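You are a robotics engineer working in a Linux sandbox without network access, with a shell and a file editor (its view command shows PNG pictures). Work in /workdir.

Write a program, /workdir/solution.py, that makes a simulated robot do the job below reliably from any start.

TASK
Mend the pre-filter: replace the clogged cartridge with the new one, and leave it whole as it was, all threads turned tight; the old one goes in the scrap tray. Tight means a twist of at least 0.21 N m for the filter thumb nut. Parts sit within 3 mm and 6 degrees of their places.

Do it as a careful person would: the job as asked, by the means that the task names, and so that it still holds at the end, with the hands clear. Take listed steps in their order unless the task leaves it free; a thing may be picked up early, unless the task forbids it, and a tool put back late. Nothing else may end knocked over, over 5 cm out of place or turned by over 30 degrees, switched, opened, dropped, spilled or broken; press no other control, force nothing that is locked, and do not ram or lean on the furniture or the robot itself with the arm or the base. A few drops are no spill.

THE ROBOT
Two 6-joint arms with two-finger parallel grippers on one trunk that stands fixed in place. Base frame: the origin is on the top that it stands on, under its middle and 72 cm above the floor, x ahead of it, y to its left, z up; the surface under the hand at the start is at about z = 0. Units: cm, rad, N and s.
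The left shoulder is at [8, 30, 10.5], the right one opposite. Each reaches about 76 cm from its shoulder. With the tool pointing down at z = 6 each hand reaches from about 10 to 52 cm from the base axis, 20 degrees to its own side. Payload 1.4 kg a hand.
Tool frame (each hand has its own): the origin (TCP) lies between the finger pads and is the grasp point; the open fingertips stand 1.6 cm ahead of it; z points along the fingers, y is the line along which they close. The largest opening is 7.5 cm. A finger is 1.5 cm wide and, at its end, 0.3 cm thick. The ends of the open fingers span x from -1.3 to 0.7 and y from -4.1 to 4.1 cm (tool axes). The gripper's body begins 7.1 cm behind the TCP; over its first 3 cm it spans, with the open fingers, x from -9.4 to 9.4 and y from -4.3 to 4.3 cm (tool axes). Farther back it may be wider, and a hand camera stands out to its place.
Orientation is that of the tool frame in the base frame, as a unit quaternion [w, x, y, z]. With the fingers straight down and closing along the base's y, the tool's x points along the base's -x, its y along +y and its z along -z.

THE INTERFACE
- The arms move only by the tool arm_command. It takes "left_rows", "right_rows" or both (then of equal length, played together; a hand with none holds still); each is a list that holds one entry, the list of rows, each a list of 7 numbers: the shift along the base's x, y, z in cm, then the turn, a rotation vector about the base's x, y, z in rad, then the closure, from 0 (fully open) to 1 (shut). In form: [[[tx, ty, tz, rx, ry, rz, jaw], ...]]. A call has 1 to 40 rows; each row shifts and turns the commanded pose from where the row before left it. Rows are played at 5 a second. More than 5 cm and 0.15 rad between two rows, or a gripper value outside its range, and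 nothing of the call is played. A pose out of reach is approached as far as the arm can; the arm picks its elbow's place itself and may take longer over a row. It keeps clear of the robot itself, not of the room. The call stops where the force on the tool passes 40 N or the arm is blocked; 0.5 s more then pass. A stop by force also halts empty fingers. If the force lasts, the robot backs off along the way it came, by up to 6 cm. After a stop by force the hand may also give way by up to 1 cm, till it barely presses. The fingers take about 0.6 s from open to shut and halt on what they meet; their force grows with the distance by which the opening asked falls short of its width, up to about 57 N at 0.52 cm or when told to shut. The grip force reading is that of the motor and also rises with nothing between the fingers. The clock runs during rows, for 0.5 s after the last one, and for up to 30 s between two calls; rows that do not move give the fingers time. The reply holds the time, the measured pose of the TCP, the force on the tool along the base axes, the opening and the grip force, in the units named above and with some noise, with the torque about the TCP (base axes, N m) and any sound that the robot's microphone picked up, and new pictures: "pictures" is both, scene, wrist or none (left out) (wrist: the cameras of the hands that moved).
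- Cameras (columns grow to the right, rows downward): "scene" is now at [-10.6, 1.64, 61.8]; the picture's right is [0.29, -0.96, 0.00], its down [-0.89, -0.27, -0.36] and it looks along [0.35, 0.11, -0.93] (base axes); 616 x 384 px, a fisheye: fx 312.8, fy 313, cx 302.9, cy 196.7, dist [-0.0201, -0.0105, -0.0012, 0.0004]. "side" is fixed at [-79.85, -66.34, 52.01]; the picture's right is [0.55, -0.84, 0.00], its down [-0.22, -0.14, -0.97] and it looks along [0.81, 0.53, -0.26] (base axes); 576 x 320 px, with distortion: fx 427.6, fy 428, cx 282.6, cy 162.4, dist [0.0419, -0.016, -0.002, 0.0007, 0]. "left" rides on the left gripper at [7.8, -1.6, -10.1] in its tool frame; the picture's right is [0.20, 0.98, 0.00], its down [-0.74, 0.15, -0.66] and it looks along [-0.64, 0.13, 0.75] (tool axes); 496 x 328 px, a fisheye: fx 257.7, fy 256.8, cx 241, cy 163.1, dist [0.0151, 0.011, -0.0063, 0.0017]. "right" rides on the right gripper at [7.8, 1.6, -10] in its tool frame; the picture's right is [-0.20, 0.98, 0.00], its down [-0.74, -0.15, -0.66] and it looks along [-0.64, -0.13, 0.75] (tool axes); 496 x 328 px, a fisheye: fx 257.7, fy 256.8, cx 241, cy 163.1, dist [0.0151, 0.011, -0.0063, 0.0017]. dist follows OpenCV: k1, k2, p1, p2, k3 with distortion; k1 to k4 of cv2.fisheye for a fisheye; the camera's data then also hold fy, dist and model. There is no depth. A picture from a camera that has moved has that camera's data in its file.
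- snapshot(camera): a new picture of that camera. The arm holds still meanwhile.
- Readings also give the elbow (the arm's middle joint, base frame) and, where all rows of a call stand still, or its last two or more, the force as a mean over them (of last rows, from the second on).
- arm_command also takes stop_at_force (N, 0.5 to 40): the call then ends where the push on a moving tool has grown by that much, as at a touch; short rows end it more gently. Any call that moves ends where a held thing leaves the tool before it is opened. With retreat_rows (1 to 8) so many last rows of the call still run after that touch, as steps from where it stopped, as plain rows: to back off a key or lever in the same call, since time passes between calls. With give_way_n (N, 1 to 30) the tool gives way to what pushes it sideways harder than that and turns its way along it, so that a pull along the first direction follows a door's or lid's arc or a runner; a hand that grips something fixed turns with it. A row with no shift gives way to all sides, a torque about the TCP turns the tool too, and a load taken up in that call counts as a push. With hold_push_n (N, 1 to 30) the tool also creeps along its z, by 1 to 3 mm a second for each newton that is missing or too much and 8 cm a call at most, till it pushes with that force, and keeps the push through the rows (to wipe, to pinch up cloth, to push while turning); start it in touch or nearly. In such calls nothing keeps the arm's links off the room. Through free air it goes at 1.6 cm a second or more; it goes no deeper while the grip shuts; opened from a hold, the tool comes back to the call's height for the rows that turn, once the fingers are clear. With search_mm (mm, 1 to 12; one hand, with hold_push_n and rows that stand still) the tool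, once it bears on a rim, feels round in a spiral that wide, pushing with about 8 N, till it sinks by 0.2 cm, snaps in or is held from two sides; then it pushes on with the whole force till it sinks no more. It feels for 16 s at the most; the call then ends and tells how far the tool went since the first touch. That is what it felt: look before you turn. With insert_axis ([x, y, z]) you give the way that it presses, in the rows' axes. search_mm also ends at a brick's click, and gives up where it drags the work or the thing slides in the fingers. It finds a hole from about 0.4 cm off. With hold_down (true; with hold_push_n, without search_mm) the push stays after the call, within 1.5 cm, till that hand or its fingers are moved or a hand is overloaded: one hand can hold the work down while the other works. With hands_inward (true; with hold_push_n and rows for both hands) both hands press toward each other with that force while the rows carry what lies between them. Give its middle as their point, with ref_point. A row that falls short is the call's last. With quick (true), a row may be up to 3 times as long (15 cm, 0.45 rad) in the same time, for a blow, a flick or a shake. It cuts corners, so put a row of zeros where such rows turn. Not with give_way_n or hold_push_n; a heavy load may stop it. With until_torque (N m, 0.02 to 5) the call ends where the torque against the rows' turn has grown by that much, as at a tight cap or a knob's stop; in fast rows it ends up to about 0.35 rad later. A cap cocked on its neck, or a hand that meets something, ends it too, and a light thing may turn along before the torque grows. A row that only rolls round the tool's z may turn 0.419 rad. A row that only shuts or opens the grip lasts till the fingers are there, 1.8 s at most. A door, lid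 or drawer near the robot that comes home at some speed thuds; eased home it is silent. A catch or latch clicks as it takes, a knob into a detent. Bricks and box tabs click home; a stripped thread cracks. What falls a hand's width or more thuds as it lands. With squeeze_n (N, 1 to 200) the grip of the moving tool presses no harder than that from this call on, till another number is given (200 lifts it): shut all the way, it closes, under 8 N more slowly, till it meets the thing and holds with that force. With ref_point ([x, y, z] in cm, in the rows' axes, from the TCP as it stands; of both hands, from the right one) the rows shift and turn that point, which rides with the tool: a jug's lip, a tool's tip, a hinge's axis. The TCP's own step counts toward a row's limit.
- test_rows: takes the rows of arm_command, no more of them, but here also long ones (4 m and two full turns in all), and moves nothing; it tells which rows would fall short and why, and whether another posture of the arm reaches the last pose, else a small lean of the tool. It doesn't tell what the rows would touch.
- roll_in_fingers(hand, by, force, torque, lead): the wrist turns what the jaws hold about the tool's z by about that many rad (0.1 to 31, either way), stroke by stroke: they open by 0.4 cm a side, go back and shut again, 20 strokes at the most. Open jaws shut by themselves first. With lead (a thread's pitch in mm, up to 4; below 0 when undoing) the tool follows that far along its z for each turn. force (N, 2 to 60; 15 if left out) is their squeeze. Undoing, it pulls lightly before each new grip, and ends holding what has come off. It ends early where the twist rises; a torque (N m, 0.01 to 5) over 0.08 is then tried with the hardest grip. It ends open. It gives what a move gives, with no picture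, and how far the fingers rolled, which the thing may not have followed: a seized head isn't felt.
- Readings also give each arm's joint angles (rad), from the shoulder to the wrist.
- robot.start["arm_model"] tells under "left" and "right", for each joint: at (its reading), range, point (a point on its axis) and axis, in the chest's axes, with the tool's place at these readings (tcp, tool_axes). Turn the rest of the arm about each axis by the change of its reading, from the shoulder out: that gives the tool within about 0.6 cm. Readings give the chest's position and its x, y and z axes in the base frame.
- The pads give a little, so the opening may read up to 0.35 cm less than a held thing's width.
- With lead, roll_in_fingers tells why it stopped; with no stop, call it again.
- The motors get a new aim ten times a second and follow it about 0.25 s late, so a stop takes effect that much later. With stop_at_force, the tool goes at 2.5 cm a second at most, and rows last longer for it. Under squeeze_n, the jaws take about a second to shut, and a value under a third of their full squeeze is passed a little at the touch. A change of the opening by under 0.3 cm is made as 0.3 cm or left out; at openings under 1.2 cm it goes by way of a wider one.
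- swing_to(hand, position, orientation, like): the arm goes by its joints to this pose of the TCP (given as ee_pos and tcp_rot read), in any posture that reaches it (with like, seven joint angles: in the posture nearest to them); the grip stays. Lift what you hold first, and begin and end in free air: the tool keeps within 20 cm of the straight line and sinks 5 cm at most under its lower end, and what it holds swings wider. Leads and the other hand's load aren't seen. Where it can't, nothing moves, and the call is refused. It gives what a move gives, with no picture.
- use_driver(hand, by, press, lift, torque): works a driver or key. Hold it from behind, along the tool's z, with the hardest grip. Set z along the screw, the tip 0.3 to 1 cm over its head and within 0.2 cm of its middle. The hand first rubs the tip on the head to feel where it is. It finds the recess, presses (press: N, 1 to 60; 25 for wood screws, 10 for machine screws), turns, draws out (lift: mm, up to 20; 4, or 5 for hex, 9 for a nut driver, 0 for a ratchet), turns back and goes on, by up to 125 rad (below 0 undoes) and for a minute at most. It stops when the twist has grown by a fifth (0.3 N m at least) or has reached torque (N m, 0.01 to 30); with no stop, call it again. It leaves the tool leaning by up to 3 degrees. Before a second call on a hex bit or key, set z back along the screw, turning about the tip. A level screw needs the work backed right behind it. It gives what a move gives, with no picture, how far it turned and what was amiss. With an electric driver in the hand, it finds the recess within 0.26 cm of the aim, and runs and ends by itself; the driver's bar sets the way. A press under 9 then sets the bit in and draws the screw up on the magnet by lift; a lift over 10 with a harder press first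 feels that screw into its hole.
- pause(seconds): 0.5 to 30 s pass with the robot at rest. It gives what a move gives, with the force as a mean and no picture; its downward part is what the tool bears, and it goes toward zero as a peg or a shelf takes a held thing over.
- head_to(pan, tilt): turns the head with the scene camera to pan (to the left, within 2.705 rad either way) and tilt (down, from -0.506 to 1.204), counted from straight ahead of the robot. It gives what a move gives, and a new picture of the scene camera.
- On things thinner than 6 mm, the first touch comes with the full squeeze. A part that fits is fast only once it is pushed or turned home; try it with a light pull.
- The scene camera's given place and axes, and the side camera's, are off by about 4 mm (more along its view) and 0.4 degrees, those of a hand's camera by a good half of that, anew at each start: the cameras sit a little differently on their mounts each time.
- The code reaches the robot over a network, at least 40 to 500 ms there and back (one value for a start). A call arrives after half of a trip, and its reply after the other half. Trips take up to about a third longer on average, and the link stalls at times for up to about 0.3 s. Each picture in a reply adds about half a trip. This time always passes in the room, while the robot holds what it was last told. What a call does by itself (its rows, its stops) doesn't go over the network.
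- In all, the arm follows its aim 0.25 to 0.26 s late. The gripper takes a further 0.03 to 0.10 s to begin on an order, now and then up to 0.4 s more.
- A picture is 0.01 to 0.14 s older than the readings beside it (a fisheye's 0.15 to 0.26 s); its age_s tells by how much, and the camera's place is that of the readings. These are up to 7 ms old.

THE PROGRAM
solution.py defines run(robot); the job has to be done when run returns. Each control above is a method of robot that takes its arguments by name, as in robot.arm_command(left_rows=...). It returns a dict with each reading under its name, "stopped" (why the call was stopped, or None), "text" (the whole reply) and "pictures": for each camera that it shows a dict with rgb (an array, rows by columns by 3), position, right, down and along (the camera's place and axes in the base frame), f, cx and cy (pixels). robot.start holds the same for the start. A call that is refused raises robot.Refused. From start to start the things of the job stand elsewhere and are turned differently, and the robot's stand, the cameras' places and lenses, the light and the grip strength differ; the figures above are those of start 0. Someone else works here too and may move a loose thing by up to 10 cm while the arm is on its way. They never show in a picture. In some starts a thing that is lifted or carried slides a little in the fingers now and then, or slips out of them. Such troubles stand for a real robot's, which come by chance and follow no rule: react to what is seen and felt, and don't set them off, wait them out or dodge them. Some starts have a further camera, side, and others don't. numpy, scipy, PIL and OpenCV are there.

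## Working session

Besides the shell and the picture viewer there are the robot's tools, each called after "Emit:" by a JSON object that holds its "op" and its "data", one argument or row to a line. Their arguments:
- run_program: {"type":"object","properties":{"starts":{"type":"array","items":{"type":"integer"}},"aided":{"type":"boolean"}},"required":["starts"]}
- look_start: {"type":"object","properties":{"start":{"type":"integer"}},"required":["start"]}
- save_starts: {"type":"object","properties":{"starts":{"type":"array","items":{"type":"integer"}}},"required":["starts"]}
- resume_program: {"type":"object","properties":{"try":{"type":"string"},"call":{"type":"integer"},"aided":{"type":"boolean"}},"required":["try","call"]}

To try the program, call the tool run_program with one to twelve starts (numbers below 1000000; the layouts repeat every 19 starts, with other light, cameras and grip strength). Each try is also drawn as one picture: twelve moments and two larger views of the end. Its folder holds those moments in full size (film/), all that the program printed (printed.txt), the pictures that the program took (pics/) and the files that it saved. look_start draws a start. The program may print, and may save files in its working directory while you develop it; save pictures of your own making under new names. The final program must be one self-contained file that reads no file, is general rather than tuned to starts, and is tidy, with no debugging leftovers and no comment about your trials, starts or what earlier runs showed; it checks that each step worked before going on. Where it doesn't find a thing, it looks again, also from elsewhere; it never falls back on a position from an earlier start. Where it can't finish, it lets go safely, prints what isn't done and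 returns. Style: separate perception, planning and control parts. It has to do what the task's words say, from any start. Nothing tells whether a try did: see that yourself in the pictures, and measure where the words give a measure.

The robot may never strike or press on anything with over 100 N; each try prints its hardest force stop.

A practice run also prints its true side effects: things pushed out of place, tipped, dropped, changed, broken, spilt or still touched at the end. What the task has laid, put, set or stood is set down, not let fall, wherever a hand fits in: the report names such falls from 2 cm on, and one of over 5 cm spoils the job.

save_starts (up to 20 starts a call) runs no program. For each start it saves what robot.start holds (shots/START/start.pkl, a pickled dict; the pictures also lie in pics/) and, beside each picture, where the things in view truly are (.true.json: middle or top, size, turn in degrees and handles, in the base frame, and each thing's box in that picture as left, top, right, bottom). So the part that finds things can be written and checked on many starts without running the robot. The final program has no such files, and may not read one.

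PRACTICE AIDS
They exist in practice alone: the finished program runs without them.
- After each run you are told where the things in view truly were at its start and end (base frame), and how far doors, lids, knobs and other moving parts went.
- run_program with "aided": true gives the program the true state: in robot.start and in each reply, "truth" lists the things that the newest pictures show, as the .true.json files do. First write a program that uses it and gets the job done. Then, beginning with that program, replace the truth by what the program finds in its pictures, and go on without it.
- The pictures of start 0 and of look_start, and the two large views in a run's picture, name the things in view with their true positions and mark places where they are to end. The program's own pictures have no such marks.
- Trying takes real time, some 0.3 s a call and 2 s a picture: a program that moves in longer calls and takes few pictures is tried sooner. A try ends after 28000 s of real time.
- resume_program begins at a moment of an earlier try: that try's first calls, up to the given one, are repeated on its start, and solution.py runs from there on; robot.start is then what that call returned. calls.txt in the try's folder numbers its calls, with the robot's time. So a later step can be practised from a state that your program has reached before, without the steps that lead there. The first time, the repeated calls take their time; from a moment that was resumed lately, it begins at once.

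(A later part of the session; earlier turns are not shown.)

```bash
cd /workdir; cat src/50_plan.py src/60_arm.py
```

```text
# =============================================================================
# Planning
# =============================================================================

SAFE_HEIGHT = 15.0             # nothing that the arm passes over is taller
NEAREST_VIEW = 16.0            # nearer to its foot the arm cannot hold the hand high
PARKED = 1.2                   # bearing of an idle arm, away from the other one
TRUNK_ROOM = 10.0
JOINT_MARGIN = 0.05
TURNS = (0.0, 0.45, -0.45, 0.8, -0.8, 1.2, -1.2, 1.6, -1.6)
EASINGS = ((0.3, 0), (-0.3, 0), (0, 0.25), (0, -0.25), (0.55, 0), (-0.55, 0))
PITCHES = (0.0, 0.1, 0.2, 0.25, 0.35, 0.45, 0.55, 0.65, 0.75, 0.85)

# Views of the filter that set the joints' errors apart: height, turn, pitch, aside.
CALIBRATION_VIEWS = (
    (20.0, 0.0, 0.25, (-1, 0)), (19.0, 0.7, 0.2, (-1, -3)), (18.5, -0.7, 0.2, (-1, 3)),
    (17.5, 0.0, 0.45, (0, 0)), (17.0, 0.0, 0.1, (-3, -4.5)), (17.0, 0.8, 0.0, (-3, -2)),
    (17.0, 1.6, 0.0, (-2.5, 0)), (17.0, 0.0, 0.1, (-3, 4.5)), (17.0, -0.8, 0.0, (-3, 2)),
    (17.0, -1.6, 0.0, (-2.5, 0)), (16.8, 0.0, 0.0, (-4, 0)))


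def choose_arm(arms, base, trays):
    """The arm that has the filter nearest, if the trays are within its reach."""
    def cost(arm):
        farthest = max(arm.model.range(tray) for tray in trays)
        return arm.model.range(base) + 2 * max(0.0, farthest - 62)
    return min(arms, key=cost)


def eased(count):
    """Shares of a way, one for each row, that end gently."""
    return np.r_[np.arange(1, count), count - 0.35, count - 0.1, count] / count


def straight(start, goal, step=2.5, turn=0.12):
    length = norm(goal.at - start.at)
    count = int(max(1, np.ceil(length / step),
                    np.ceil(norm(rotvec(goal.axes @ start.axes.T)) / turn)))
    shares = eased(count) if length / count > 0.6 else np.arange(1, count + 1) / count
    return [start.toward(goal, share) for share in shares]


def arc(model, start, goal):
    """A way round the arm's foot, along which the hand keeps facing outward."""
    def polar(pose):
        bearing, yaw = model.bearing(pose.at), tool_yaw(pose.axes)
        place = np.array([bearing, model.range(pose.at), pose.at[2], wrap(yaw - bearing)])
        return place, Pose(np.zeros(3), rot(-yaw * UP) @ pose.axes)

    (first, first_lean), (last, last_lean) = polar(start), polar(goal)
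    swing, stretch, rise, roll = np.abs(last - first)
    length = np.hypot(swing * max(first[1], last[1]), np.hypot(stretch, rise))
    angle = max(swing, roll, abs(last[0] + last[3] - first[0] - first[3]))
    angle += norm(rotvec(last_lean.axes @ first_lean.axes.T))
    way = []
    for share in eased(int(max(1, np.ceil(length / 3.2), np.ceil(angle / 0.12)))):
        bearing, reach, height, turn = first + share * (last - first)
        way.append(Pose(model.foot + reach * heading(bearing) + height * UP,
                        rot((bearing + turn) * UP) @ first_lean.toward(last_lean, share).axes))
    return way


def within_reach(model, pose, near, most=0.6):
    """The pose, leaning outward as far as the joints need; and its angles."""
    hinge = np.cross(heading(model.bearing(pose.at)), UP)
    for lean in np.arange(0, most + 0.01, 0.04):
        leaning = Pose(pose.at, rot(lean * hinge) @ pose.axes)
        angles, margin = model.solve(leaning, near)
        if margin > JOINT_MARGIN:
            break
    return leaning, angles


def seed_angles(model, point):
    """Joint angles from which the inverse kinematics finds the usual posture."""
    return np.r_[model.rest[0] + model.hinges[0, 2] * model.bearing(point), model.rest[1:]]


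def reachable(model, poses):
    return all(model.solve(pose, seed_angles(model, pose.at))[1] > JOINT_MARGIN
               for pose in poses)


def raised_to(model, pose, height):
    raised = pose.moved(max(0.0, height - pose.at[2]) * UP)
    return within_reach(model, raised, seed_angles(model, pose.at))[0]


def swing(model, table, start, goal):
    """An arc, drawn in toward the arm's foot as far as large things ask."""
    def drawn_in(pose, reach):
        return pose.moved(min(0.0, reach - model.range(pose.at)) * heading(model.bearing(pose.at)))

    ways = [arc(model, start, goal)]
    for reach in (27, 24, 21, 18):
        corners = start, drawn_in(start, reach), drawn_in(goal, reach), goal
        ways.append([pose for a, b in zip(corners, corners[1:]) if norm(b.at - a.at) > 0
                     for pose in arc(model, a, b)] or ways[0])
    return max(ways, key=lambda way: min(3, *(table.headroom(pose) // 1 for pose in way)))


def route(model, table, start, goal, height):
    """Up, round at that height or more, and down."""
    first, last = raised_to(model, start, height), raised_to(model, goal, height)
    way = straight(start, first) if first.at[2] > start.at[2] + 0.3 else []
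    near = seed_angles(model, start.at)
    for pose in swing(model, table, way[-1] if way else start, last):
        pose, near = within_reach(model, pose, near)
        way.append(pose)
    return way + straight(last, goal)


def roll(point, first, last, rise=0.0, pace=0.38):
    """A turn of the upright tool about a point, from one yaw to another."""
    shares = np.cumsum(np.r_[0.4, np.ones(int(abs(last - first) / pace)), 0.5, 0.1])
    return [Pose(point + share * rise * UP, tool_axes(first + share * (last - first)))
            for share in shares / shares[-1]]


def vantage(model, point, height, turn, pitch, aside):
    """A tool pose at that height, aimed at a point that lies `aside` of its axis, or None."""
    bearing = model.bearing(point)
    for lean in np.arange(pitch, 0.9, 0.05):
        axes = rot(lean * np.cross(heading(bearing), UP)) @ tool_axes(bearing + turn)
        aim = point - axes[:, :2] @ aside
        at = aim + axes[:, 2] * (height - aim[2]) / axes[2, 2]
        pose = Pose(at + max(0.0, NEAREST_VIEW - model.range(at)) * heading(bearing), axes)
        if reachable(model, [pose]):
            x, y, z = pose.inner(point * FLAT + min(point[2], BLOCK.top) * UP) - model.mount.at
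            return pose if -x > 0.2 * z and abs(y) < 0.7 * z else None
    return None


def lookouts(model, point):
    """Points to aim at in search of a thing that has left its place."""
    axes = rot(model.bearing(point) * UP)
    return [point * FLAT + axes @ offset
            for offset in ((0, 0, 0), (-6, 0, 0), (0, 8, 0), (0, -8, 0), (7, 0, 0))]


def parking(model, bearing):
    return Pose(model.foot + 22 * heading(bearing) + 20 * UP, tool_axes(bearing, 0.35))


def choose_spot(model, table, part, base, taken):
    """Bare table for a part, handy for the arm and clear of the other things."""
    bearings, reaches = np.meshgrid(np.arange(-2.0, 2.0, 0.04), np.arange(18.0, 40.0))
    bearings, reaches = bearings.ravel(), reaches.ravel()
    outward = heading(bearings)
    spots = model.foot + reaches[:, None] * outward
    gaps = [table.clearance(spots) - part.opening / 2 - 1.5,
            norm((spots - base) * FLAT, axis=1) - 14.5,
            norm(spots + 5 * outward, axis=1) - TRUNK_ROOM]
    for other, pose in taken.items():
        gaps.append(norm((spots - pose.at) * FLAT, axis=1)
                    - (10.0 if max(part.height, other.height) > 3 else 8.0))
    room = np.min(gaps, 0)
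    beyond = np.max([table.rise(spots + 11.5 * heading(bearings + turn))
                     for turn in (-0.45, 0, 0.45)], 0)
    cost = (0.4 * np.abs(bearings - model.bearing(base)) + ((reaches - 25) / 8) ** 2
            + 0.25 * np.maximum(2 - room, 0) + 10 * np.maximum(-room, 0)
            + 0.1 * beyond + 0.1 * np.maximum(8 - spots[:, 0], 0))
    if room[cost.argmin()] < -1.5:
        raise Trouble(f"there is no room on the table for the {part.name}")
    return spots[cost.argmin()]


def crowding(table, things, pose, opening):
    """How far the hand at a pose reaches into the room of (drum, place) things and the map."""
    fingers = [Fingers(opening, np.zeros(3)).corners(FINGER_TIP + FINGER_ROOT, side)
               for side in (-1, 1)]
    hand = pose.outer(np.vstack([HAND_UNDERSIDE, *fingers]))
    gaps = [[table.headroom(pose)]]
    for drum, place in things:
        gaps.append(np.maximum(norm((hand - place) * FLAT, axis=1) - drum.radius,
                               hand[:, 2] - drum.top))
    return max(0.0, 2.0 - np.concatenate(gaps).min())


def legs(depth, stride):
    """Depths on the way down to `depth`, at most `stride` apart."""
    return np.linspace(0, depth, 1 + int(np.ceil(abs(depth) / stride)))[1:]


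def next_probe(misses, yaw):
    """Where a hole most likely is, off the aim, after it was missed at these offsets."""
    places, play = grid(0.6, 0.03), 0.09
    local = places @ rot(yaw * UP) / (0.16, 0.12, 1)
    odds = (1 + (local ** 2).sum(1) / 6) ** -4
    for miss in misses:
        odds *= 1 - 0.85 * np.exp(-(norm(places - miss * FLAT, axis=1) / play) ** 4)
    caught = norm(places[:, None] - places, axis=-1) < play + 0.01
    return places[(caught @ odds).argmax()]

# =============================================================================
# Control: one arm
# =============================================================================

class Slipped(Trouble):
    """The held part has left the fingers."""


class Stuck(Trouble):
    """A part does not come off."""


class Arm:
    """Moves a soft arm to true poses, leading each joint by its friction."""

    FRICTION = np.array([6, 10, 16, 11, 8, 7]) * 1e-3
    WRIST_LAG = np.array([0, 0, 0, 0.09, 0.09, 0.09])
    SAGGING = np.array([0, 1, 1, 1, 0, 0])
    ROW_TIME = 0.2

    def __init__(self, robot, side, table):
        self.robot, self.side, self.table = robot, side, table
        self.model = ArmModel(robot.start, side)
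        self.reply = robot.start
        self.read = self.model.angles_of(robot.start)
        self.planned = self.read           # where the last move was to end
        self.command = self.model.as_read(self.read)
        self.friction = self.FRICTION.copy()
        self.play, self.lead, self.bias = np.zeros((3, 6))
        self.jaw = 0.0
        self.load = None       # width of what the fingers hold
        self.wood = None       # the table's colour in the hand camera
        self.data = None       # its latest picture
        self.stopped = None
        self.heard = ""

    @property
    def angles(self):
        return self.read - self.play

    @property
    def pose(self):
        return self.model.pose(self.angles)

    @property
    def goal(self):
        return self.model.pose(self.planned)

    @property
    def width(self):
        return self.reply[self.side + "_grip_width"]

    @property
    def twist(self):
        return self.reply[self.side + "_ft_torque"][2]

    @property
    def push(self):
        return self.reply[self.side + "_contact_force"][2]

    def _take(self, reply, way=()):
        """Keep the readings, and track where each joint lies in its backlash."""
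        read = self.model.angles_of(reply)
        play = np.clip(self.play + read - self.read, -BACKLASH, BACKLASH)
        if len(way) > 2:
            driven = self.play
            for step in np.diff(way, axis=0):
                driven = np.clip(driven + step, -BACKLASH, BACKLASH)
            play = np.where(np.ptp(way, axis=0) > 0.008, driven, play)
        self.reply, self.read, self.play = reply, read, play
        self.heard += "".join(line for line in reply["text"].splitlines()
                              if line.startswith("heard"))

    def _rows(self, aims, longest=(4.8, 0.145)):
        """Rows that lead from the last command through (pose as read, jaw) aims."""
        rows, last = [], self.command
        for pose, jaw in aims:
            shift, turn = pose.at - last.at, rotvec(pose.axes @ last.axes.T)
            count = int(max(1, np.ceil(norm(shift) / longest[0]),
                            np.ceil(norm(turn) / longest[1])))
            rows += [np.r_[shift / count, turn / count, jaw].tolist()] * count
            last = pose
        return rows

    def _send(self, aims, way=(), **options):
        rows = self._rows(aims, (14, 0.44)) if options.get("quick") else self._rows(aims)
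        for first in range(0, len(rows), 40):
            reply = self.robot.arm_command(
                **{self.side + "_rows": [rows[first:first + 40]]}, **options)
            short = "as far as the arm can" in reply["text"]
            if reply["stopped"] or short:
                break
        self.command, self.jaw = aims[-1]
        self.planned = way[-1] if len(way) else self.planned
        self.stopped = reply["stopped"]
        self._take(reply, () if self.stopped or short else way)
        if self.stopped or short:
            self.resync()
        if self.load and self.width < self.load - 0.6:
            self.load = None
            raise Slipped("the part slipped out of the fingers")
        if short:
            raise Trouble("the arm cannot get there")
        if self.stopped and "until_torque" not in options:
            raise Trouble(f"the arm was stopped: {self.stopped}")

    def resync(self):
        """Make the command what the arm reads, so that it is known again."""
        self.command, self.lead = self.model.as_read(self.read), np.zeros(6)
        x, y, z, w = Rotation.from_matrix(self.command.axes).as_quat().tolist()
        try:
            self._take(self.robot.swing_to(hand=self.side, position=self.command.at.tolist(),
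                                           orientation=[w, x, y, z]))
        except self.robot.Refused:
            pass
        self.planned = self.angles

    def _joint_way(self, poses):
        way = [self.planned]
        for pose in poses:
            way.append(self.model.solve(pose, way[-1])[0])
        return np.array(way)

    def _aims(self, way, jaw):
        """Aims that make the joints follow a way, ahead by friction and lag."""
        aims = []
        speeds = np.vstack([way[2:] - way[:-2], np.zeros(6)]) / (2 * self.ROW_TIME)
        for step, angles, speed in zip(np.diff(way, axis=0), way[1:], speeds):
            self.lead = np.clip(self.lead + step / 0.0015, -1, 1)
            ahead = self.bias + self.lead * (self.friction + BACKLASH) + speed * self.WRIST_LAG
            aims.append((self.model.as_read(self.model.clipped(angles + ahead)), jaw))
        return aims

    def follow(self, poses, opening=None, free=True):
        """Go through true poses, one a row; in free air the joints' errors are learnt."""
        way = self._joint_way(poses)
        self._send(self._aims(way, self.jaw if opening is None else self._jaw(opening)), way)
        if free:
            error = (np.abs(way[-1] - way[0]) > 0.01) * np.clip(way[-1] - self.angles, -0.01, 0.01)
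            self.bias = self.bias + 0.25 * error
            self.friction = np.clip(self.friction + 0.1 * error * self.lead,
                                    0.3 * self.FRICTION, 2.5 * self.FRICTION)

    def move(self, goal, step=2.5, **options):
        self.follow(straight(self.goal, goal, step), **options)

    def route(self, goal, height=None):
        """A way to a pose that keeps to a height, or to the present one."""
        return route(self.model, self.table, self.goal, goal, height or self.goal.at[2])

    def feel(self, start, depth, stride):
        """Go down from a pose in short legs; whether something held the tool back."""
        first = lag = max(self.pose.at[2] - start.at[2], 0.1)
        for leg in legs(depth, stride):
            goal = start.moved(-leg * UP)
            self.move(goal, step=max(0.2, stride / 4), free=False)
            before, lag = max(lag, 0.1), self.pose.at[2] - goal.at[2]
            if lag > min(before + max(0.2, 0.3 * stride), first + 0.7):
                return True
        return False

    def peck(self, top, depth):
        """Go up to a pose and then down by `depth`, each joint always from the same side."""
        up = straight(self.goal, self.goal.moved((top.at[2] - self.goal.at[2]) * UP), 0.5)
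        way = self._joint_way([*up, top, *straight(top, top.moved(-depth * UP), 0.3)])
        rising, falling = np.split(way, [len(up) + 1])
        wound = falling[0] - np.where(falling[-1] < falling[0] - 0.002, -0.012, 0.012)
        way = np.vstack([rising, wound, wound, falling[0], falling])
        self._send(self._aims(way, self.jaw), way)

    def trim(self, pose):
        """Come down to a pose in free air, and make up for all that the joints are off there."""
        self.peck(pose.moved(0.4 * UP), 0.4)
        self.bias = self.bias + self.SAGGING * np.clip(self.planned - self.angles, -0.02, 0.02)

    def allows(self, poses):
        """Whether the arm can follow these poses and keep clear of the robot."""
        way = self._joint_way(poses)[1:]
        way = way[np.unique(np.linspace(0, len(way) - 1, 38).round().astype(int))]
        rows = self._rows([(self.model.as_read(angles), 0.0) for angles in way], (99, 9))
        try:
            reply = self.robot.test_rows(**{self.side + "_rows": [rows]})
        except self.robot.Refused:
            return False
        return "would fall short" not in reply["text"]

    def settle(self, goal, tolerance=0.06, tries=5, upright=0.3):
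        """Creep up to a nearby pose, joint by joint; height counts by `upright`."""
        share, last = np.full(6, 0.8), np.zeros(6)
        for _ in range(tries):
            if norm((goal.at - self.pose.at) * (1, 1, upright)) < tolerance:
                break
            error = self.model.solve(goal, self.angles)[0] - self.angles
            moving = np.abs(error) > 0.0012
            self.lead = np.sign(error) * moving
            share, last = np.where(moving & (self.lead == last), share + 0.15, 0.8), self.lead
            ahead = np.where(moving, error + self.lead * (share * self.friction + BACKLASH),
                             self.play)
            self._send([(self.model.as_read(self.angles + self.bias + ahead), self.jaw)])
            self.planned = self.angles

    def relax(self):
        """Stop pressing on whatever the tool touches."""
        self.lead = np.zeros(6)
        self._send([(self.model.as_read(self.read + self.bias), self.jaw)])
        self.planned = self.angles

    @staticmethod
    def _jaw(opening):
        return float(np.clip(1 - opening / 7.5, 0, 1))

    def open(self, opening):
        self.load = None
        self._send([(self.command, self._jaw(opening))] * 2)

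    def shut(self, force):
        self._send([(self.command, 1.0)] * 2, squeeze_n=force)

    def stroke(self, back, forth, opening, force=None, **options):
        """Open and follow the poses `back`, then shut and follow the poses `forth`."""
        way, jaw = self._joint_way(back), self._jaw(opening)
        self._send([(self.command, jaw)] + self._aims(way, jaw), way, quick=True)
        if forth:
            self._send([(self.command, 1.0)], squeeze_n=force)
            way = self._joint_way(forth)
            self._send(self._aims(way, 1.0), way, quick=True, **options)

    def shoot(self):
        self._send([(self.command, self.jaw)], pictures="wrist")
        self.data = self.reply["pictures"][self.side]
        return self.data

    def picture(self, data, between_fingers=False):
        """A hand picture, less what the fingers hide (of things between them, or beyond)."""
        tool = self.pose
        picture = Picture(data, tool.then(self.model.mount), self.wood)
        fingers = Fingers(self.width, np.zeros(3))
        corners = (FINGER_TIP[2:] + FINGER_ROOT if between_fingers
                   else FINGER_TIP + FINGER_ROOT + FINGER_BACK)
        for side in (-1, 1):
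            picture.hide(tool.outer(fingers.corners(corners, side)), 1 if between_fingers else 2)
        picture.hide(tool.outer(HAND_BODY))
        return picture
```

```bash
cd /workdir; sed -n 1,330p src/70_job.py
```

```text
# =============================================================================
# The job
# =============================================================================

class Stop(NamedTuple):
    """Where a part is taken or left: the place of its underside, and the lift that frees it."""
    at: np.ndarray
    lift: float


class Job:
    ATTEMPTS = 4
    HEAD_TILT = 1.2
    HOVER = 0.7                # a part waits so far over its gate, and is pressed as far on
    CLEAR = ROD_TOP + 0.8      # a part whose underside is so high is off the rod
    TIGHT = 0.30               # N m beyond the wrist's friction; 0.21 is asked for

    def __init__(self, robot):
        self.robot = robot
        self.table = TableMap()
        self.arms = [Arm(robot, side, self.table) for side in ("left", "right")]
        self.arm = self.model = None
        self.base = self.scrap_tray = None
        self.stack = [OLD, SEAL, BARREL, COVER, NUT, CAP]
        self.loose = {}        # poses of the parts that stand on the table
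        self.held = None
        self.grasp = None      # pose of the held part in the tool's frame
        self.undone = 0.0      # angle by which the thumb nut is undone

    def steps(self):
        yield "find the filter and the trays", self.survey
        yield "calibrate the arm", self.calibrate
        yield "take off the cap", partial(self.stow, CAP)
        yield "take off the thumb nut", self.take_off_nut
        for part in (COVER, BARREL, SEAL):
            yield f"take off the {part.name}", partial(self.stow, part)
        yield "put the clogged cartridge in the scrap tray", self.discard
        for part in (NEW, SEAL, BARREL, COVER, LOOSE_NUT):
            yield f"put on the {part.name}", partial(self.mount, part)
        yield "tighten the thumb nut", self.screw_down
        yield "put on the cap", partial(self.mount, CAP)
        yield "check the filter", self.check

    def attempt(self, step):
        """Do a step; after a failure, free the hand and try it again."""
        for count in range(1, self.ATTEMPTS + 1):
            try:
                if count > 1:
                    self.recover()
                return step()
            except (Trouble, self.robot.Refused):
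                if count == self.ATTEMPTS:
                    raise

    # ---- looking ------------------------------------------------------------

    @property
    def safe_height(self):
        return SAFE_HEIGHT + max(FINGER_REACH, self.held.grip if self.held else 0)

    @property
    def held_pose(self):
        return self.arm.pose.then(self.grasp)

    @property
    def blockers(self):
        return [((replace(self.held.drum, solid=True),), self.held_pose)] if self.held else []

    def map_table(self, reply):
        limbs = [ball for arm in self.arms for ball in arm.model.limbs(arm.angles)]
        self.table.add(reply["pictures"]["scene"], limbs)

    def head_views(self):
        """Add pictures to the map, with the arms at different bearings; yields these."""
        self.map_table(self.robot.snapshot(camera="scene"))
        yield None
        for arm in self.arms:
            arm.resync()
        for outward, pan in ((0.0, 0.0), (PARKED, 0.0), (-0.8, 0.4), (PARKED, -0.4)):
            for arm in self.arms:
                self.park(arm, outward)
            self.map_table(self.robot.head_to(pan=pan, tilt=self.HEAD_TILT))
            yield outward

    def survey(self):
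        """Find the things with the head camera; the arms move until they hide none."""
        base = blue_tray = scrap_tray = None
        robot_feet = [np.zeros(3)] + [arm.model.foot for arm in self.arms]
        for outward in self.head_views():
            base = best_of([base, self.table.find_filter(self.stack)])
            taken = robot_feet + ([base.pose.at] if base else [])
            scrap_tray = best_of([scrap_tray, self.table.find_scrap_tray(taken)])
            blue_tray = base and self.table.find_blue_tray(base.pose.at)
            if blue_tray is not None and scrap_tray and outward == PARKED:
                break
        else:
            raise Trouble("the filter and its two trays are not all in sight")
        self.base, self.scrap_tray = (upright(fit.pose.at * FLAT, fit.pose.yaw)
                                      for fit in (base, scrap_tray))
        self.loose[NEW] = Pose(blue_tray + BLUE_FLOOR * UP)
        self.arm = choose_arm(self.arms, self.base.at, (blue_tray, self.scrap_tray.at))
        self.model = self.arm.model

    def roomiest(self, poses, point, opening):
        """Tool poses for work at a point, those that keep clear of other things first."""
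        things = [(drum, self.base.at) for drum in FILTER_BULK]
        things += [(part.drum, pose.at) for part, pose in self.loose.items()]
        things = [thing for thing in things if norm((thing[1] - point) * FLAT) > 2]
        return sorted(filter(None, poses),
                      key=lambda pose: int(crowding(self.table, things, pose, opening) / 0.7))

    def look(self, point, height, pitch=0.0, aside=(-1.0, 0.0), turns=TURNS):
        """A picture of a point, or None if the arm cannot get a view of it."""
        views = [vantage(self.model, point, height, turn, pitch, aside) for turn in turns]
        for pose in self.roomiest(views, point, self.arm.width):
            way = self.arm.route(pose, self.safe_height)
            if self.arm.allows(way):
                self.arm.follow(way)
                return self.arm.picture(self.shoot())
        return None

    def shoot(self):
        data = self.arm.shoot()
        if self.arm.wood is None:
            self.arm.wood = 1.0
            self.arm.wood = self.arm.picture(data).colour(self.table.wood_near(self.base.at, 25))
        return data

    def search(self, name, guess, view, see):
        """Measure a thing from its own view; if it has been moved, look round for it."""
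        for _ in range(4):
            picture = view(guess.at)
            pose = picture and see(picture, guess=guess, radius=NEAR)
            if pose:
                return pose
            pose = picture and see(picture, guess=guess, radius=FAR)
            for point in lookouts(self.model, guess.at):
                if pose:
                    break
                picture = self.look(point, self.safe_height + 3)
                pose = picture and see(picture, guess=guess, radius=FAR)
            if not pose:
                break
            guess = pose.moved((guess.at[2] - pose.at[2]) * UP)
        raise Trouble(f"the {name} was not found")

    def calibrate(self):
        """Correct the arm's model from views of the filter."""
        def see(picture, guess, radius):
            fit = see_landmark(picture, self.stack, guess, radius + 2)
            return fit and upright(fit.pose.at * FLAT, fit.pose.yaw)

        def view(point):
            return self.look(point + COVER_MIDDLE * UP, 20.5, 0.2)

        landmark, sightings = self.base.at, []
        self.base = self.search("filter", self.base, view, see)
        if norm(self.base.at - landmark) > 4:
            landmark = self.base.at
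        for height, turn, pitch, aside in CALIBRATION_VIEWS:
            if not self.look(self.base.at + COVER_MIDDLE * UP, height, pitch, aside, [turn]):
                continue
            self.model.fit_mount(self.arm.data, self.arm.width, self.arm.wood)
            picture = self.arm.picture(self.arm.data)
            fit = see_landmark(picture, self.stack, self.base, NEAR)
            if fit:
                sightings.append(self.model.sighting(self.arm.angles, picture, fit, COVER_MIDDLE))
                place, misfit = self.model.calibrate(sightings, landmark, 0.5)
                self.base = upright(place, fit.pose.yaw)
        if len(sightings) < 5 or misfit > 0.22:
            raise Trouble("the views of the filter do not agree")

    def view_filter(self, point):
        aside = (-2.0, self.held.drum.radius + 3.0 if self.held else 0.0)
        return self.look(point + COVER_MIDDLE * UP, self.safe_height, aside=aside)

    def locate_filter(self):
        """Measure the filter anew; unless it has moved, the earlier measures still count."""
        def see(picture, **where):
            return see_filter(picture, self.stack, blockers=self.blockers, **where)

        seen = self.search("filter", self.base, self.view_filter, see)
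        self.base = self.base.toward(seen, 0.4 if norm(seen.at - self.base.at) < 0.45 else 1.0)

    def locate_part(self, part):
        height = max(10.5, part.height + 5)
        self.loose[part] = self.search(
            part.name, self.loose[part],
            lambda point: self.look(point + part.height / 2 * UP, height, aside=(0.0, 0.0)),
            partial(see_part, part=part, unsure=0.6 if part is NEW else 0.15))

    def locate_scrap_tray(self):
        self.scrap_tray = self.search(
            "scrap tray", self.scrap_tray,
            lambda point: self.look(point, self.safe_height, aside=(0.0, 0.0)),
            lambda picture, **where: see_scrap_tray(picture, blockers=self.blockers, **where))

    def measure_grasp(self, unsure):
        """Look at the held part, whose depth in the fingers is known to within `unsure`."""
        picture = self.arm.picture(self.arm.shoot(), between_fingers=self.held is not BARREL)
        pose = see_held(picture, self.held, self.held_pose, unsure)
        if pose:
            self.grasp = self.arm.pose.inverse().then(pose)

    # ---- carrying -----------------------------------------------------------

    def park(self, arm, outward=PARKED):
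        bearing = outward if arm.side == "left" else -outward
        arm.follow(arm.route(parking(arm.model, bearing), SAFE_HEIGHT + FINGER_REACH))

    def on_rod(self, part):
        return Stop(self.base.at + part.seat * UP, self.CLEAR - part.seat)

    def free_spot(self, part):
        self.map_table(self.robot.snapshot(camera="scene"))
        return Stop(choose_spot(self.model, self.table, part, self.base.at, self.loose), 3.0)

    def in_scrap_tray(self, farther):
        outward = heading(self.model.bearing(self.scrap_tray.at))
        return Stop(self.scrap_tray.at * FLAT + farther * outward + SCRAP_FLOOR * UP, 3.0)

    def stance(self, part, stop, pitch):
        """A yaw at which the tool can work at a stop with that pitch, or None."""
        bearing = self.model.bearing(stop.at)
        poses = [Pose(stop.at + part.grip * UP, tool_axes(bearing + turn, pitch)) for turn in TURNS]
        for low in self.roomiest(poses, stop.at, part.opening):
            high = low.moved(stop.lift * UP)
            if (reachable(self.model, (low, high.moved(0.5 * UP))) and self.arm.allows(
                    self.arm.route(high, self.safe_height) + straight(high, low.moved(-0.5 * UP)))):
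                return bearing + wrap(tool_yaw(low.axes) - bearing)
        return None

    def grip_axes(self, part, source, target):
        """The most upright grip that serves at both stops."""
        for pitch in PITCHES[PITCHES.index(part.pitch):]:
            if self.stance(part, target, pitch) is not None:
                yaw = self.stance(part, source, pitch)
                if yaw is not None:
                    return tool_axes(yaw, pitch)
        raise Trouble(f"the arm cannot carry the {part.name} to its place")

    def holding(self, point, yaw):
        """The tool's pose that has the held part upright at a point."""
        return upright(point, yaw).then(self.grasp.inverse())

    def holding_yaw(self, stop):
        yaw = self.stance(self.held, stop, np.arccos(-self.grasp.axes[2, 2]))
        if yaw is None:
            raise Trouble(f"the arm cannot bring the {self.held.name} to its place")
        return yaw

    def reach_down(self, goal, opening):
        """From a view of a thing to the pose that takes it; whether the hand got there."""
        arm = self.arm
        arm.follow(arm.route(goal.moved(UP)), opening)
        arm.move(goal, step=0.3)
        arm.settle(goal, 0.12, tries=4, upright=1.0)
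        return -0.2 < arm.pose.at[2] - goal.at[2] < 0.35

    def pick(self, part, target):
        """Take a part from the rod or the table, with a grip that suits its target."""
        arm = self.arm
        for _ in range(3):
            if part in self.stack:
                self.locate_filter()
                source, grip = self.on_rod(part), part.grip
            else:
                self.locate_part(part)
                source, grip = Stop(self.loose[part].at, 3.0), part.grip - 0.15
            axes = self.grip_axes(part, source, target)
            if self.reach_down(Pose(source.at + grip * UP, axes), part.opening):
                arm.shut(part.squeeze)
                if abs(arm.width - part.width) < 0.45:
                    return self.lift(part, source, axes)
                arm.open(part.opening)
        raise Trouble(f"the fingers missed the {part.name}")

    def lift(self, part, source, axes):
        arm, tool = self.arm, self.arm.pose
        pose = upright(source.at, tool_yaw(tool.axes))
        middle = pose.inner(tool.at)[1] * pose.axes[:, 1]
        self.held, self.grasp = part, tool.inverse().then(pose.moved(middle))
        arm.load = arm.width
        if part in self.stack:
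            self.stack.remove(part)
        self.loose.pop(part, None)
        lifted = Pose(source.at + (part.grip + source.lift) * UP, axes)
        start = tool.toward(lifted, min(1.0, 2.0 / source.lift))
        arm.follow(straight(tool, start, 0.4) + straight(start, lifted, 1.0), free=False)
        if lifted.at[2] - arm.pose.at[2] > 0.7 and arm.push < -6:
            arm.move(tool, step=0.3, free=False)
            self.release()
            raise Stuck(f"the {part.name} is stuck")

    def release(self):
        part, pose = self.held, self.held_pose
        self.arm.relax()
        self.arm.open(part.opening)
        self.held = None
        if norm((pose.at - self.base.at) * FLAT) < 1.0:
            self.stack.append(part)
        else:
            self.loose[part] = Pose(pose.at)
        self.arm.move(raised_to(self.model, self.arm.pose, pose.at[2] + part.height + 3.5))

    def set_down(self, stop):
        arm = self.arm
        hover = self.holding(stop.at + 1.6 * UP, self.holding_yaw(stop))
        arm.follow(arm.route(hover, self.safe_height))
        if not arm.feel(hover, 3.6, 0.4):
            raise Trouble(f"nothing bears the {self.held.name}")
        self.release()

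    def stow(self, part):
        if part in self.stack:
            spot = self.free_spot(part)
            self.pick(part, spot)
            self.set_down(spot)

    def discarded(self):
        room = SCRAP_TRAY.width / 2 - CARTRIDGE.radius
        return (OLD in self.loose
                and np.abs(self.scrap_tray.inner(self.loose[OLD].at)[:2]).max() < room)

    def discard(self):
        if not self.discarded():
            self.pick(OLD, self.in_scrap_tray(0.0))
            self.locate_scrap_tray()
            self.set_down(self.in_scrap_tray(-1.5))
```

```bash
cd /workdir; sed -n 331,800p src/70_job.py
```

```text
        self.locate_scrap_tray()
        if not self.discarded():
            raise Trouble("the clogged cartridge is not in the scrap tray")

    def recover(self):
        """Free the hand: set down what it holds, or note where it has lost it."""
        arm, part = self.arm, self.held
        if arm is None:
            return
        arm.relax()
        last = self.held_pose.at if part else None
        over_rod = part and norm((last - self.base.at) * FLAT) < 1.5
        if arm.load:
            if over_rod and last[2] < self.CLEAR:
                arm.move(arm.goal.moved((self.CLEAR - last[2]) * UP), step=0.5, free=False)
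            self.set_down(self.free_spot(part))
            return
        arm.open(part.opening if part else max(arm.width + 2, NUT.opening))
        if part:
            self.held = None
            self.loose[part] = Pose(last * FLAT)
            if over_rod and (last[2] < ROD_TOP or self.sits_on_rod(part)):
                del self.loose[part]
                self.stack.append(part)

    def sits_on_rod(self, part):
        picture = self.view_filter(self.base.at)
        return picture and see_part(picture, part, self.base.moved(part.seat * UP), 0.5, 0.3)

    # ---- assembling ---------------------------------------------------------

    def mount(self, part):
        self.pick(part, self.on_rod(part))
        if part is BARREL:
            self.measure_grasp(0.3)
        self.locate_filter()
        self.arm.heard = ""
        yaw = self.holding_yaw(self.on_rod(part))
        self.find_hole(yaw, self.gauge(yaw))
        self.slide_down()
        if part is CAP:
            self.press_home()
        self.base = self.base.moved(0.3 * (self.held_pose.at - self.base.at) * FLAT)
        self.release()

    @property
    def level(self):
        """Height of the held part over its gate."""
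        return self.held_pose.at[2] - self.held.gate

    def waiting(self, yaw):
        """The tool's pose that has the held part just over its gate."""
        return self.holding(self.base.at + (self.held.gate + self.HOVER) * UP, yaw)

    def gauge(self, yaw):
        """Rest the held part on its gate, beside its hole; gives the hand's drift on the way."""
        arm, part = self.arm, self.held
        over = self.holding(self.base.at + self.CLEAR * UP, yaw)
        arm.follow(arm.route(over))
        if arm.feel(over, self.CLEAR - part.gate - self.HOVER, 1.0) and self.level > 1.2:
            raise Trouble(f"something is in the way of the {part.name}")
        arm.trim(self.waiting(yaw))
        for side in (1, -1):
            aim = self.waiting(yaw).moved(0.35 * side * heading(yaw + np.pi / 2))
            arm.peck(aim, 2 * self.HOVER + 0.2)
            if self.level > -0.55:
                drift = (arm.pose.at - aim.at) * FLAT
                self.regauge()
                return drift
        raise Trouble(f"the {part.name} does not touch the filter")

    def regauge(self):
        """The held part rests on its gate, which tells how deep it lies in the fingers."""
        arm = self.arm
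        self.grasp = arm.pose.inverse().then(self.held_pose.moved(-self.level * UP))
        arm.move(arm.goal.moved((arm.pose.at[2] + self.HOVER - arm.goal.at[2]) * UP),
                 step=0.4, free=False)
        if self.held is not BARREL:
            self.measure_grasp(0.03)

    def find_hole(self, yaw, drift):
        """Try the likeliest places in turn till the held part sinks through its gate."""
        arm, misses = self.arm, []
        for _ in range(26):
            centred = self.waiting(yaw)
            aim = centred.moved(next_probe([miss - centred.at for miss in misses], yaw) - drift)
            arm.peck(aim, 2 * self.HOVER)
            if self.level < -0.3:
                return
            misses.append(arm.pose.at)
            drift = (drift + (arm.pose.at - aim.at) * FLAT) / 2
            if self.level > 0.25:
                self.regauge()
                misses = []
        raise Trouble(f"the {self.held.name} does not go onto the rod")

    def slide_down(self):
        """Lower the held part to its seat, easing it sideways where it catches."""
        arm, part, line = self.arm, self.held, self.arm.goal
        arm.feel(line, line.then(self.grasp).at[2] - part.seat + 0.5, 1.2)
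        for aside in 2 * EASINGS:
            height = self.held_pose.at[2]
            if height < part.seat + 0.35:
                return
            start = line.moved(rot(tool_yaw(line.axes) * UP)[:, :2] @ aside
                               + (arm.pose.at[2] + 0.4 - line.at[2]) * UP)
            arm.move(start, step=0.3, free=False)
            arm.feel(start, height - part.seat + 0.9, 1.2)
            if self.held_pose.at[2] < height - 0.5:
                line = start
        raise Trouble(f"the {part.name} does not reach its seat")

    def press_home(self):
        arm, touching = self.arm, self.arm.goal
        for depth in np.arange(0.2, 1.9, 0.3):
            snapped = "snap" in arm.heard
            arm.move(touching.moved(-depth * UP), step=0.15, free=False)
            if snapped:
                return
        if "snap" not in arm.heard:
            raise Trouble("the cap did not snap on")

    # ---- the thumb nut ------------------------------------------------------

    def nut_point(self, further=0.0):
        """Where the TCP goes to turn the nut, once it is undone by that angle more."""
        rise = np.clip(self.undone + further, 0, FULL_THREAD) * THREAD_PITCH / (2 * np.pi)
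        return self.base.at + (NUT.seat + rise + 1.85) * UP

    def reach_nut(self):
        """Put the open fingers round the nut; gives their yaw and its limits."""
        self.locate_filter()
        point, bearing = self.nut_point(), self.model.bearing(self.base.at)
        yaw = self.stance(NUT, Stop(point - NUT.grip * UP, 0.5), 0.0)
        if yaw is None or not self.reach_down(Pose(point, tool_axes(yaw)), NUT.opening):
            raise Trouble("the hand cannot stand upright over the thumb nut")
        limits = []
        for sign in (-1, 1):
            ends = bearing + sign * np.arange(1.75, sign * (yaw - bearing), -0.2)
            ways = ((end, roll(point, yaw, end + sign * 0.08)) for end in ends)
            limits.append(next((end for end, way in ways if reachable(self.model, way)
                                and self.arm.allows(way)), yaw))
        if limits[1] - limits[0] < 0.8:
            raise Trouble("there is no room to turn the thumb nut")
        return yaw, *limits

    def check_nut_grip(self):
        if abs(self.arm.width - NUT.width) > 0.45:
            raise Trouble("the fingers missed the thumb nut")

    def unscrew(self):
        yaw, low, high = self.reach_nut()
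        while self.undone < 1.12 * FULL_THREAD:
            point, end = self.nut_point(), self.nut_point(high - low)
            self.arm.stroke(roll(point, yaw, low), roll(point, low, high, end[2] - point[2]),
                            NUT.opening, 15 if self.undone else 30)
            self.check_nut_grip()
            yaw, self.undone = high, self.undone + high - low
        self.arm.open(NUT.opening)
        self.stack[-1], self.undone = LOOSE_NUT, FULL_THREAD

    def take_off_nut(self):
        if NUT in self.stack:
            self.unscrew()
        try:
            self.stow(LOOSE_NUT)
        except Stuck:
            self.stack[-1], self.undone = NUT, FULL_THREAD / 2
            raise

    def screw_down(self):
        arm = self.arm
        yaw, low, high = self.reach_nut()
        middle = (low + high) / 2
        while self.undone > -FULL_THREAD:
            point, end = self.nut_point(), self.nut_point(low - high)
            pace = 0.38 if self.undone > 2 * np.pi else 0.13
            arm.stroke(roll(point, yaw, high),
                       roll(point - 0.1 * UP, high, low, end[2] - point[2], pace),
                       NUT.opening, 18, until_torque=0.15)
            yaw = middle + wrap(tool_yaw(arm.pose.axes) - middle)
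            self.undone -= high - yaw
            if not arm.stopped:
                self.check_nut_grip()
                continue
            tight, yaw = self.tighten(yaw, middle + 0.35)
            if tight:
                arm.relax()
                arm.open(NUT.opening)
                self.stack[-1] = NUT
                return
            self.undone -= 0.7
        raise Trouble("the thumb nut does not get tight")

    def tighten(self, yaw, first):
        """Turn on in small steps till the twist is high enough; gives that and the yaw.

        The hand presses down meanwhile, so that the filter does not turn along.
        """
        arm, point = self.arm, self.nut_point()

        def twist_at(yaw, press):
            arm.follow([Pose(point - press * UP, tool_axes(yaw))] * 2, free=False)
            return arm.twist

        arm.stroke(roll(point, yaw, first), [], NUT.opening)
        arm.settle(Pose(point, tool_axes(first)), 0.08, tries=3, upright=1.0)
        yaws = first - 0.025 * np.arange(1, 32)
        friction = np.mean([twist_at(yaw, 0.0) for yaw in yaws[:5]][1:])
        arm.shut(50)
        twists = []
        for yaw in yaws[5:]:
            twists.append(twist_at(yaw, 0.45) - friction)
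            if len(twists) > 2 and np.mean(twists[-3:]) > self.TIGHT:
                return True, yaw
        return False, yaw

    # ---- the end ------------------------------------------------------------

    def check(self):
        self.locate_filter()
        for part in (COVER, CAP):
            if not self.sits_on_rod(part):
                raise Trouble(f"the {part.name} is not seen in its place")

    def leave(self):
        """Set down what the hand still holds, and take the hand away."""
        if self.arm:
            self.recover()
            self.park(self.arm)


def run(robot):
    job = Job(robot)
    steps = list(job.steps())
    for index, (name, step) in enumerate(steps):
        try:
            job.attempt(step)
        except (Trouble, robot.Refused) as trouble:
            print(f"Could not {name}: {trouble}.")
            print("Not done:", "; ".join(name for name, _ in steps[index:]))
            break
    else:
        print("The filter is whole and tight, with the new cartridge in it.")
    try:
        job.attempt(job.leave)
    except (Trouble, robot.Refused) as trouble:
        print(f"The hand could not be taken away: {trouble}.")
```

```bash
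cd /workdir; cat dev/tail.py dev/show.sh dev/rp.py dev/ed.py; for s in 36 29 32 25 31 30; do echo "== $s"; grep '^!!' runs/016_start$s/printed.txt; done; ls runs/016_start36 | head -20
```

```text
# ------------------------------------------------------------------ development only
import pickle as _pk, os as _os, traceback as _tb, time as _time, json as _json
np.set_printoptions(linewidth=220, suppress=True, precision=2)
_run = run
_TN = {'cap': 'rod cap', 'thumb nut': 'filter thumb nut', 'cover': 'filter cover', 'barrel': 'filter barrel', 'seal': 'cartridge seal',
       'clogged cartridge': 'clogged cartridge', 'new cartridge': 'new cartridge', 'base': 'water filter base', 'scrap': 'scrap tray'}
class _Log:
    """Logs every call; first replays an old log up to the moment of a resume."""
    def __init__(s, robot, old=None):
        s.robot = robot; s.Refused = robot.Refused if robot else RuntimeError; s.old = old or []; s.log = [s.old[0] if old else robot.start]; s.start = s.log[0]; s.t = 0; s.truth = {}; s.note(s.start)
    def note(s, r):
        s.t = r.get('time', s.t)
        for x in r.get('truth') or []:
            if 'centre' in x: s.truth[x['name']] = x
    def __getattr__(s, name):
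        def call(**kw):
            n = len(s.log)
            if n < len(s.old):
                r = s.old[n]
                if r['call'][0] != name: print('!! replay mismatch', n, name, r['call'][0])
            elif s.robot is None: raise SystemExit
            else:
                try: r = getattr(s.robot, name)(**kw)
                except s.robot.Refused as e: r = {'refused': str(e), 'text': 'refused ' + str(e)}
                r['call'] = (name, kw)
            s.log.append(r); s.note(r)
            x = [l for l in r['text'].split('\n') if not l.startswith(('left_', 'right_', 'chest', 'head pan', 'time')) and 'joints allow' not in l and l.strip()]
            if name == 'test_rows': x = [l[:150] for l in x if 'would fall short' in r['text']][:2]
            if x or r.get('stopped'): print(f'      #{n} t={s.t} {name}', r.get('stopped') or '', *x)
            if 'refused' in r: raise s.Refused(r['refused'])
            return r
        return call
_S = {}
def _true(name):
    x = _S['R'].truth.get(_TN[name])
    return None if x is None else np.array([*x['centre'][:2], x['foot_top_z'][0]])
def _fmt(v):
    if isinstance(v, Part): return v.name
    if isinstance(v, Pose): return f'{v.at}'
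    if isinstance(v, Fit): return f'{v.pose.at} s{v.support:.2f} n{v.count}'
    if isinstance(v, (float, np.floating)): return f'{v:.2f}'
    if isinstance(v, (tuple, list)): return '(' + ' '.join(_fmt(x) for x in v[:4]) + ')'
    if isinstance(v, (Picture, dict)) or callable(v): return ''
    return str(v)
def _rel(job, name, at):
    a, b = _true(name), _true('base')
    if a is None or b is None or job.base is None: return ''
    return f" vs truth(rel) {(at - job.base.at - (a - b)) * 10} mm tilt {_S['R'].truth[_TN[name]]['tilt']}"
def _wrap(cls, name, after=None, before=False):
    f = getattr(cls, name) if cls else globals()[name]
    def g(*a, **k):
        R = _S['R']; args = ' '.join(_fmt(x) for x in (a[1:] if cls else a))
        if before: print(f'== #{len(R.log)} t={R.t} {name} {args}')
        r = f(*a, **k)
        if after: print(f'   #{len(R.log) - 1} t={R.t} {name} {args} -> {_fmt(r)} {after(r, *a, **k)}')
        return r
    setattr(cls, name, g) if cls else globals().__setitem__(name, g)
for _n in ('survey', 'calibrate', 'stow', 'unscrew', 'take_off_nut', 'discard', 'mount', 'screw_down', 'check', 'leave', 'recover'):
    if hasattr(Job, _n): _wrap(Job, _n, before=True)
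_wrap(Job, 'survey', lambda r, j: f"{j.arm.side} base {j.base.at} {np.degrees(j.base.yaw):.0f} true {_true('base')} new {j.loose[NEW].at} {_true('new cartridge')} scrap {j.scrap_tray.at} {_true('scrap')}")
_wrap(Job, 'calibrate', lambda r, j: f"err {j.model.errors[:3]} {np.degrees(j.model.errors[3:])} mount {j.model.mount.at - j.model.drawn_mount.at} s{j.model.mount_support:.2f} wood {j.arm.wood}")
_wrap(ArmModel, 'calibrate', lambda r, *a: '') if 0 else None
_cal = ArmModel.calibrate
def _cal2(s, v, *a):
    r = _cal(s, v, *a); print(f'      calib {len(v)} {r[0]} misfit {r[1] * 10:.2f} mm'); return r
ArmModel.calibrate = _cal2
_bf = best_fit
def best_fit(picture, shape, guess, radius, *a, **k):
    f = _bf(picture, shape, guess, radius, *a, **k)
    if picture.rgb.shape[1] < 600 and len(shape) and (radius > NEAR or not hasattr(shape[0], 'radius') or len(shape) == 1): print(f"      #{len(_S['R'].log) - 1} fit r{radius} d {f.pose.at - guess.at} s{f.support:.2f} n{f.count}")
    return f
_wrap(Job, 'locate_filter', lambda r, j: f"{j.base.at} true {_true('base')}")
_wrap(Job, 'locate_part', lambda r, j, p: f"{j.loose[p].at}" + _rel(j, p.name, j.loose[p].at))
_wrap(Job, 'locate_scrap_tray', lambda r, j: f"{j.scrap_tray.at}" + _rel(j, 'scrap', j.scrap_tray.at))
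_wrap(Job, 'measure_grasp', lambda r, j, *a: f"{j.grasp.at} w {j.arm.width}" + _rel(j, j.held.name, j.held_pose.at))
_wrap(Job, 'grip_axes', lambda r, j, p, s, t: f"pitch {np.arccos(-r[2, 2]):.2f} turn {wrap(tool_yaw(r) - j.model.bearing(s.at)):.2f}".replace('\n', '')) if 0 else None
_ga = Job.grip_axes
def _ga2(j, p, s, t):
    r = _ga(j, p, s, t); print(f"   grip {p.name} pitch {np.arccos(-r[2, 2]):.2f} turn {wrap(tool_yaw(r) - j.model.bearing(s.at)):.2f} from {s.at} to {t.at}"); return r
Job.grip_axes = _ga2
_wrap(Job, 'pick', lambda r, j, *a: f"{j.grasp.at} w {j.arm.width}")
_wrap(Job, 'release', lambda r, j: f"{[p.name[:3] for p in j.stack]} {list(j.loose.values())[-1].at if j.loose else ''}")
_wrap(Job, 'recover', lambda r, j: f"{[p.name[:3] for p in j.stack]} { {k.name[:3]: v.at for k, v in j.loose.items()} }")
_wrap(Job, 'slide_down', lambda r, j: f"rest {(j.held_pose.at[2] - j.held.seat) * 10:.1f} off {(j.held_pose.at - j.base.at)[:2] * 10}")
_pe = Arm.peck
def _pe2(a, top, d):
    _pe(a, top, d); j = _S['job']; Y = rot(tool_yaw(top.axes) * UP)
    print(f"      #{len(_S['R'].log) - 1} peck level {j.level * 10:.1f} off {((j.held_pose.at - j.base.at) @ Y)[:2] * 10} drift {((a.pose.at - top.at) @ Y)[:2] * 10} F {a.reply[a.side + '_contact_force']} w {a.width}")
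Arm.peck = _pe2
_ti = Trouble.__init__
def _ti2(s, *a): _ti(s, *a); print(f"!! #{len(_S['R'].log) - 1} t={_S['R'].t} TROUBLE", *a)
Trouble.__init__ = _ti2
_sh = see_held
def see_held(picture, part, guess, unsure):
    f = picture.fit(part.shape, guess, np.array([0.3, 0.08, unsure, 0.01, 0.02, 0.0]))
    print(f"      held fit d {guess.inner(f.pose.at) * 10} turn {np.degrees(rotvec(guess.axes.T @ f.pose.axes))} s{f.support:.2f} n{f.count}")
    return _sh(picture, part, guess, unsure)
_wrap(Job, 'reach_nut', lambda r, j, *a: '')
_wrap(Job, 'tighten', lambda r, j, *a: ' '.join(str(int(100 * x.get(j.arm.side + '_ft_torque', [0] * 3)[2])) for x in _S['R'].log[-24:]))
_wrap(Arm, 'settle', lambda r, a, g, *x, **k: f"err {(a.pose.at - g.at) * 10}")
_wrap(Arm, 'feel', lambda r, a, g, *x, **k: f"moved {(a.pose.at - g.at) * 10} F {a.reply[a.side + '_contact_force']} w {a.width}")
_wrap(Arm, 'trim', lambda r, a, g: f"err {(a.pose.at - g.at) * 10} F {a.push} bias {a.bias * 1000}")
_wrap(Arm, 'shut', lambda r, a, *x: f"w {a.width}")
_st = Arm.stroke
def _st2(a, *x, **k):
    _st(a, *x, **k); print(f"      #{len(_S['R'].log) - 1} stroke t={_S['R'].t} {a.pose.at} w {a.width} T {a.twist} undone {_S['job'].undone:.1f}")
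Job_init = Job.__init__
def _init(j, r): Job_init(j, r); _S['job'] = j
Job.__init__ = _init
Arm.stroke = _st2
def run(robot, old=None):
    if robot and robot.start['time'] > 0.5:
        old = _pk.load(open(open('/workdir/dev/resume.txt').read().strip() + '/log.pkl', 'rb'))
        old = old[:1 + min(i for i, r in enumerate(old) if r.get('text') == robot.start['text'])]
    R = _S['R'] = _Log(robot, old)
    try: _run(R)
    except Exception: _tb.print_exc(file=__import__('sys').stdout)
    finally:
        print('calls', len(R.log), 'time', R.t)
        if robot: _pk.dump(R.log, open('log.pkl', 'wb'))
#!/bin/bash
# show.sh run start from to [width]
awk -v a=$3 -v b=$4 '{if(match($0,/#[0-9]+/)){n=substr($0,RSTART+1,RLENGTH-1)+0} if(n>=a&&n<=b)print}' /workdir/runs/$1_start$2/printed.txt | sed 's/; the commanded pose.*//; s/^ *//; s/ -> None//' | cut -c1-${5:-170}
"""Replay a log with the solution that made it; hook(S) may wrap things."""
import pickle,sys,io,contextlib,importlib.util,numpy as np
def replay(run,st,hook=None,upto=None,show=False):
    spec=importlib.util.spec_from_file_location('S',f'/workdir/dev/data/sol_{run}.py'); S=importlib.util.module_from_spec(spec); spec.loader.exec_module(S)
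    L=pickle.load(open(f'/workdir/runs/{run}_start{st}/log.pkl','rb'))
    if hook: hook(S)
    out=io.StringIO()
    with contextlib.redirect_stdout(out):
        try: S.run(None,old=L[:upto])
        except SystemExit: pass
    if 'mismatch' in out.getvalue(): print('MISMATCH')
    if 'Traceback' in out.getvalue(): print(out.getvalue()[-1500:])
    return S,L
def idx(S): return len(S._S['R'].log)-1
def sub(f,a,b,n=1):
    f='/workdir/src/'+f; s=open(f).read(); assert a in s,(f,a); open(f,'w').write(s.replace(a,b,n))
def between(f,a,b,new):
    f='/workdir/src/'+f; s=open(f).read(); i=s.index(a); j=s.index(b,i+1) if b else len(s); open(f,'w').write(s[:i]+new+s[j:])
== 36
!! #282 t=533.9 TROUBLE the seal was not found
!! #314 t=591.3 TROUBLE the seal was not found
!! #343 t=642.0 TROUBLE the seal was not found
!! #366 t=679.6 TROUBLE the seal was not found
== 29
!! #348 t=596.3 TROUBLE the barrel was not found
!! #395 t=655.8 TROUBLE the barrel was not found
!! #439 t=711.2 TROUBLE the barrel was not found
!! #495 t=781.8 TROUBLE the barrel was not found
== 32
!! #348 t=672.0 TROUBLE the barrel does not go onto the rod
!! #407 t=760.7 TROUBLE something is in the way of the barrel
!! #442 t=817.2 TROUBLE something is in the way of the barrel
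!! #479 t=876.7 TROUBLE something is in the way of the barrel
== 25
!! #345 t=566.7 TROUBLE the arm cannot get there
!! #387 t=635.0 TROUBLE the arm cannot get there
!! #429 t=703.2 TROUBLE the arm cannot get there
!! #469 t=768.8 TROUBLE the arm cannot get there
== 31
!! #347 t=629.0 TROUBLE the barrel does not go onto the rod
!! #440 t=770.4 TROUBLE the part slipped out of the fingers
== 30
!! #136 t=253.0 TROUBLE the part slipped out of the fingers
!! #378 t=620.5 TROUBLE the part slipped out of the fingers
calls.txt
film
film.png
log.pkl
pics
printed.txt
solution.py
```

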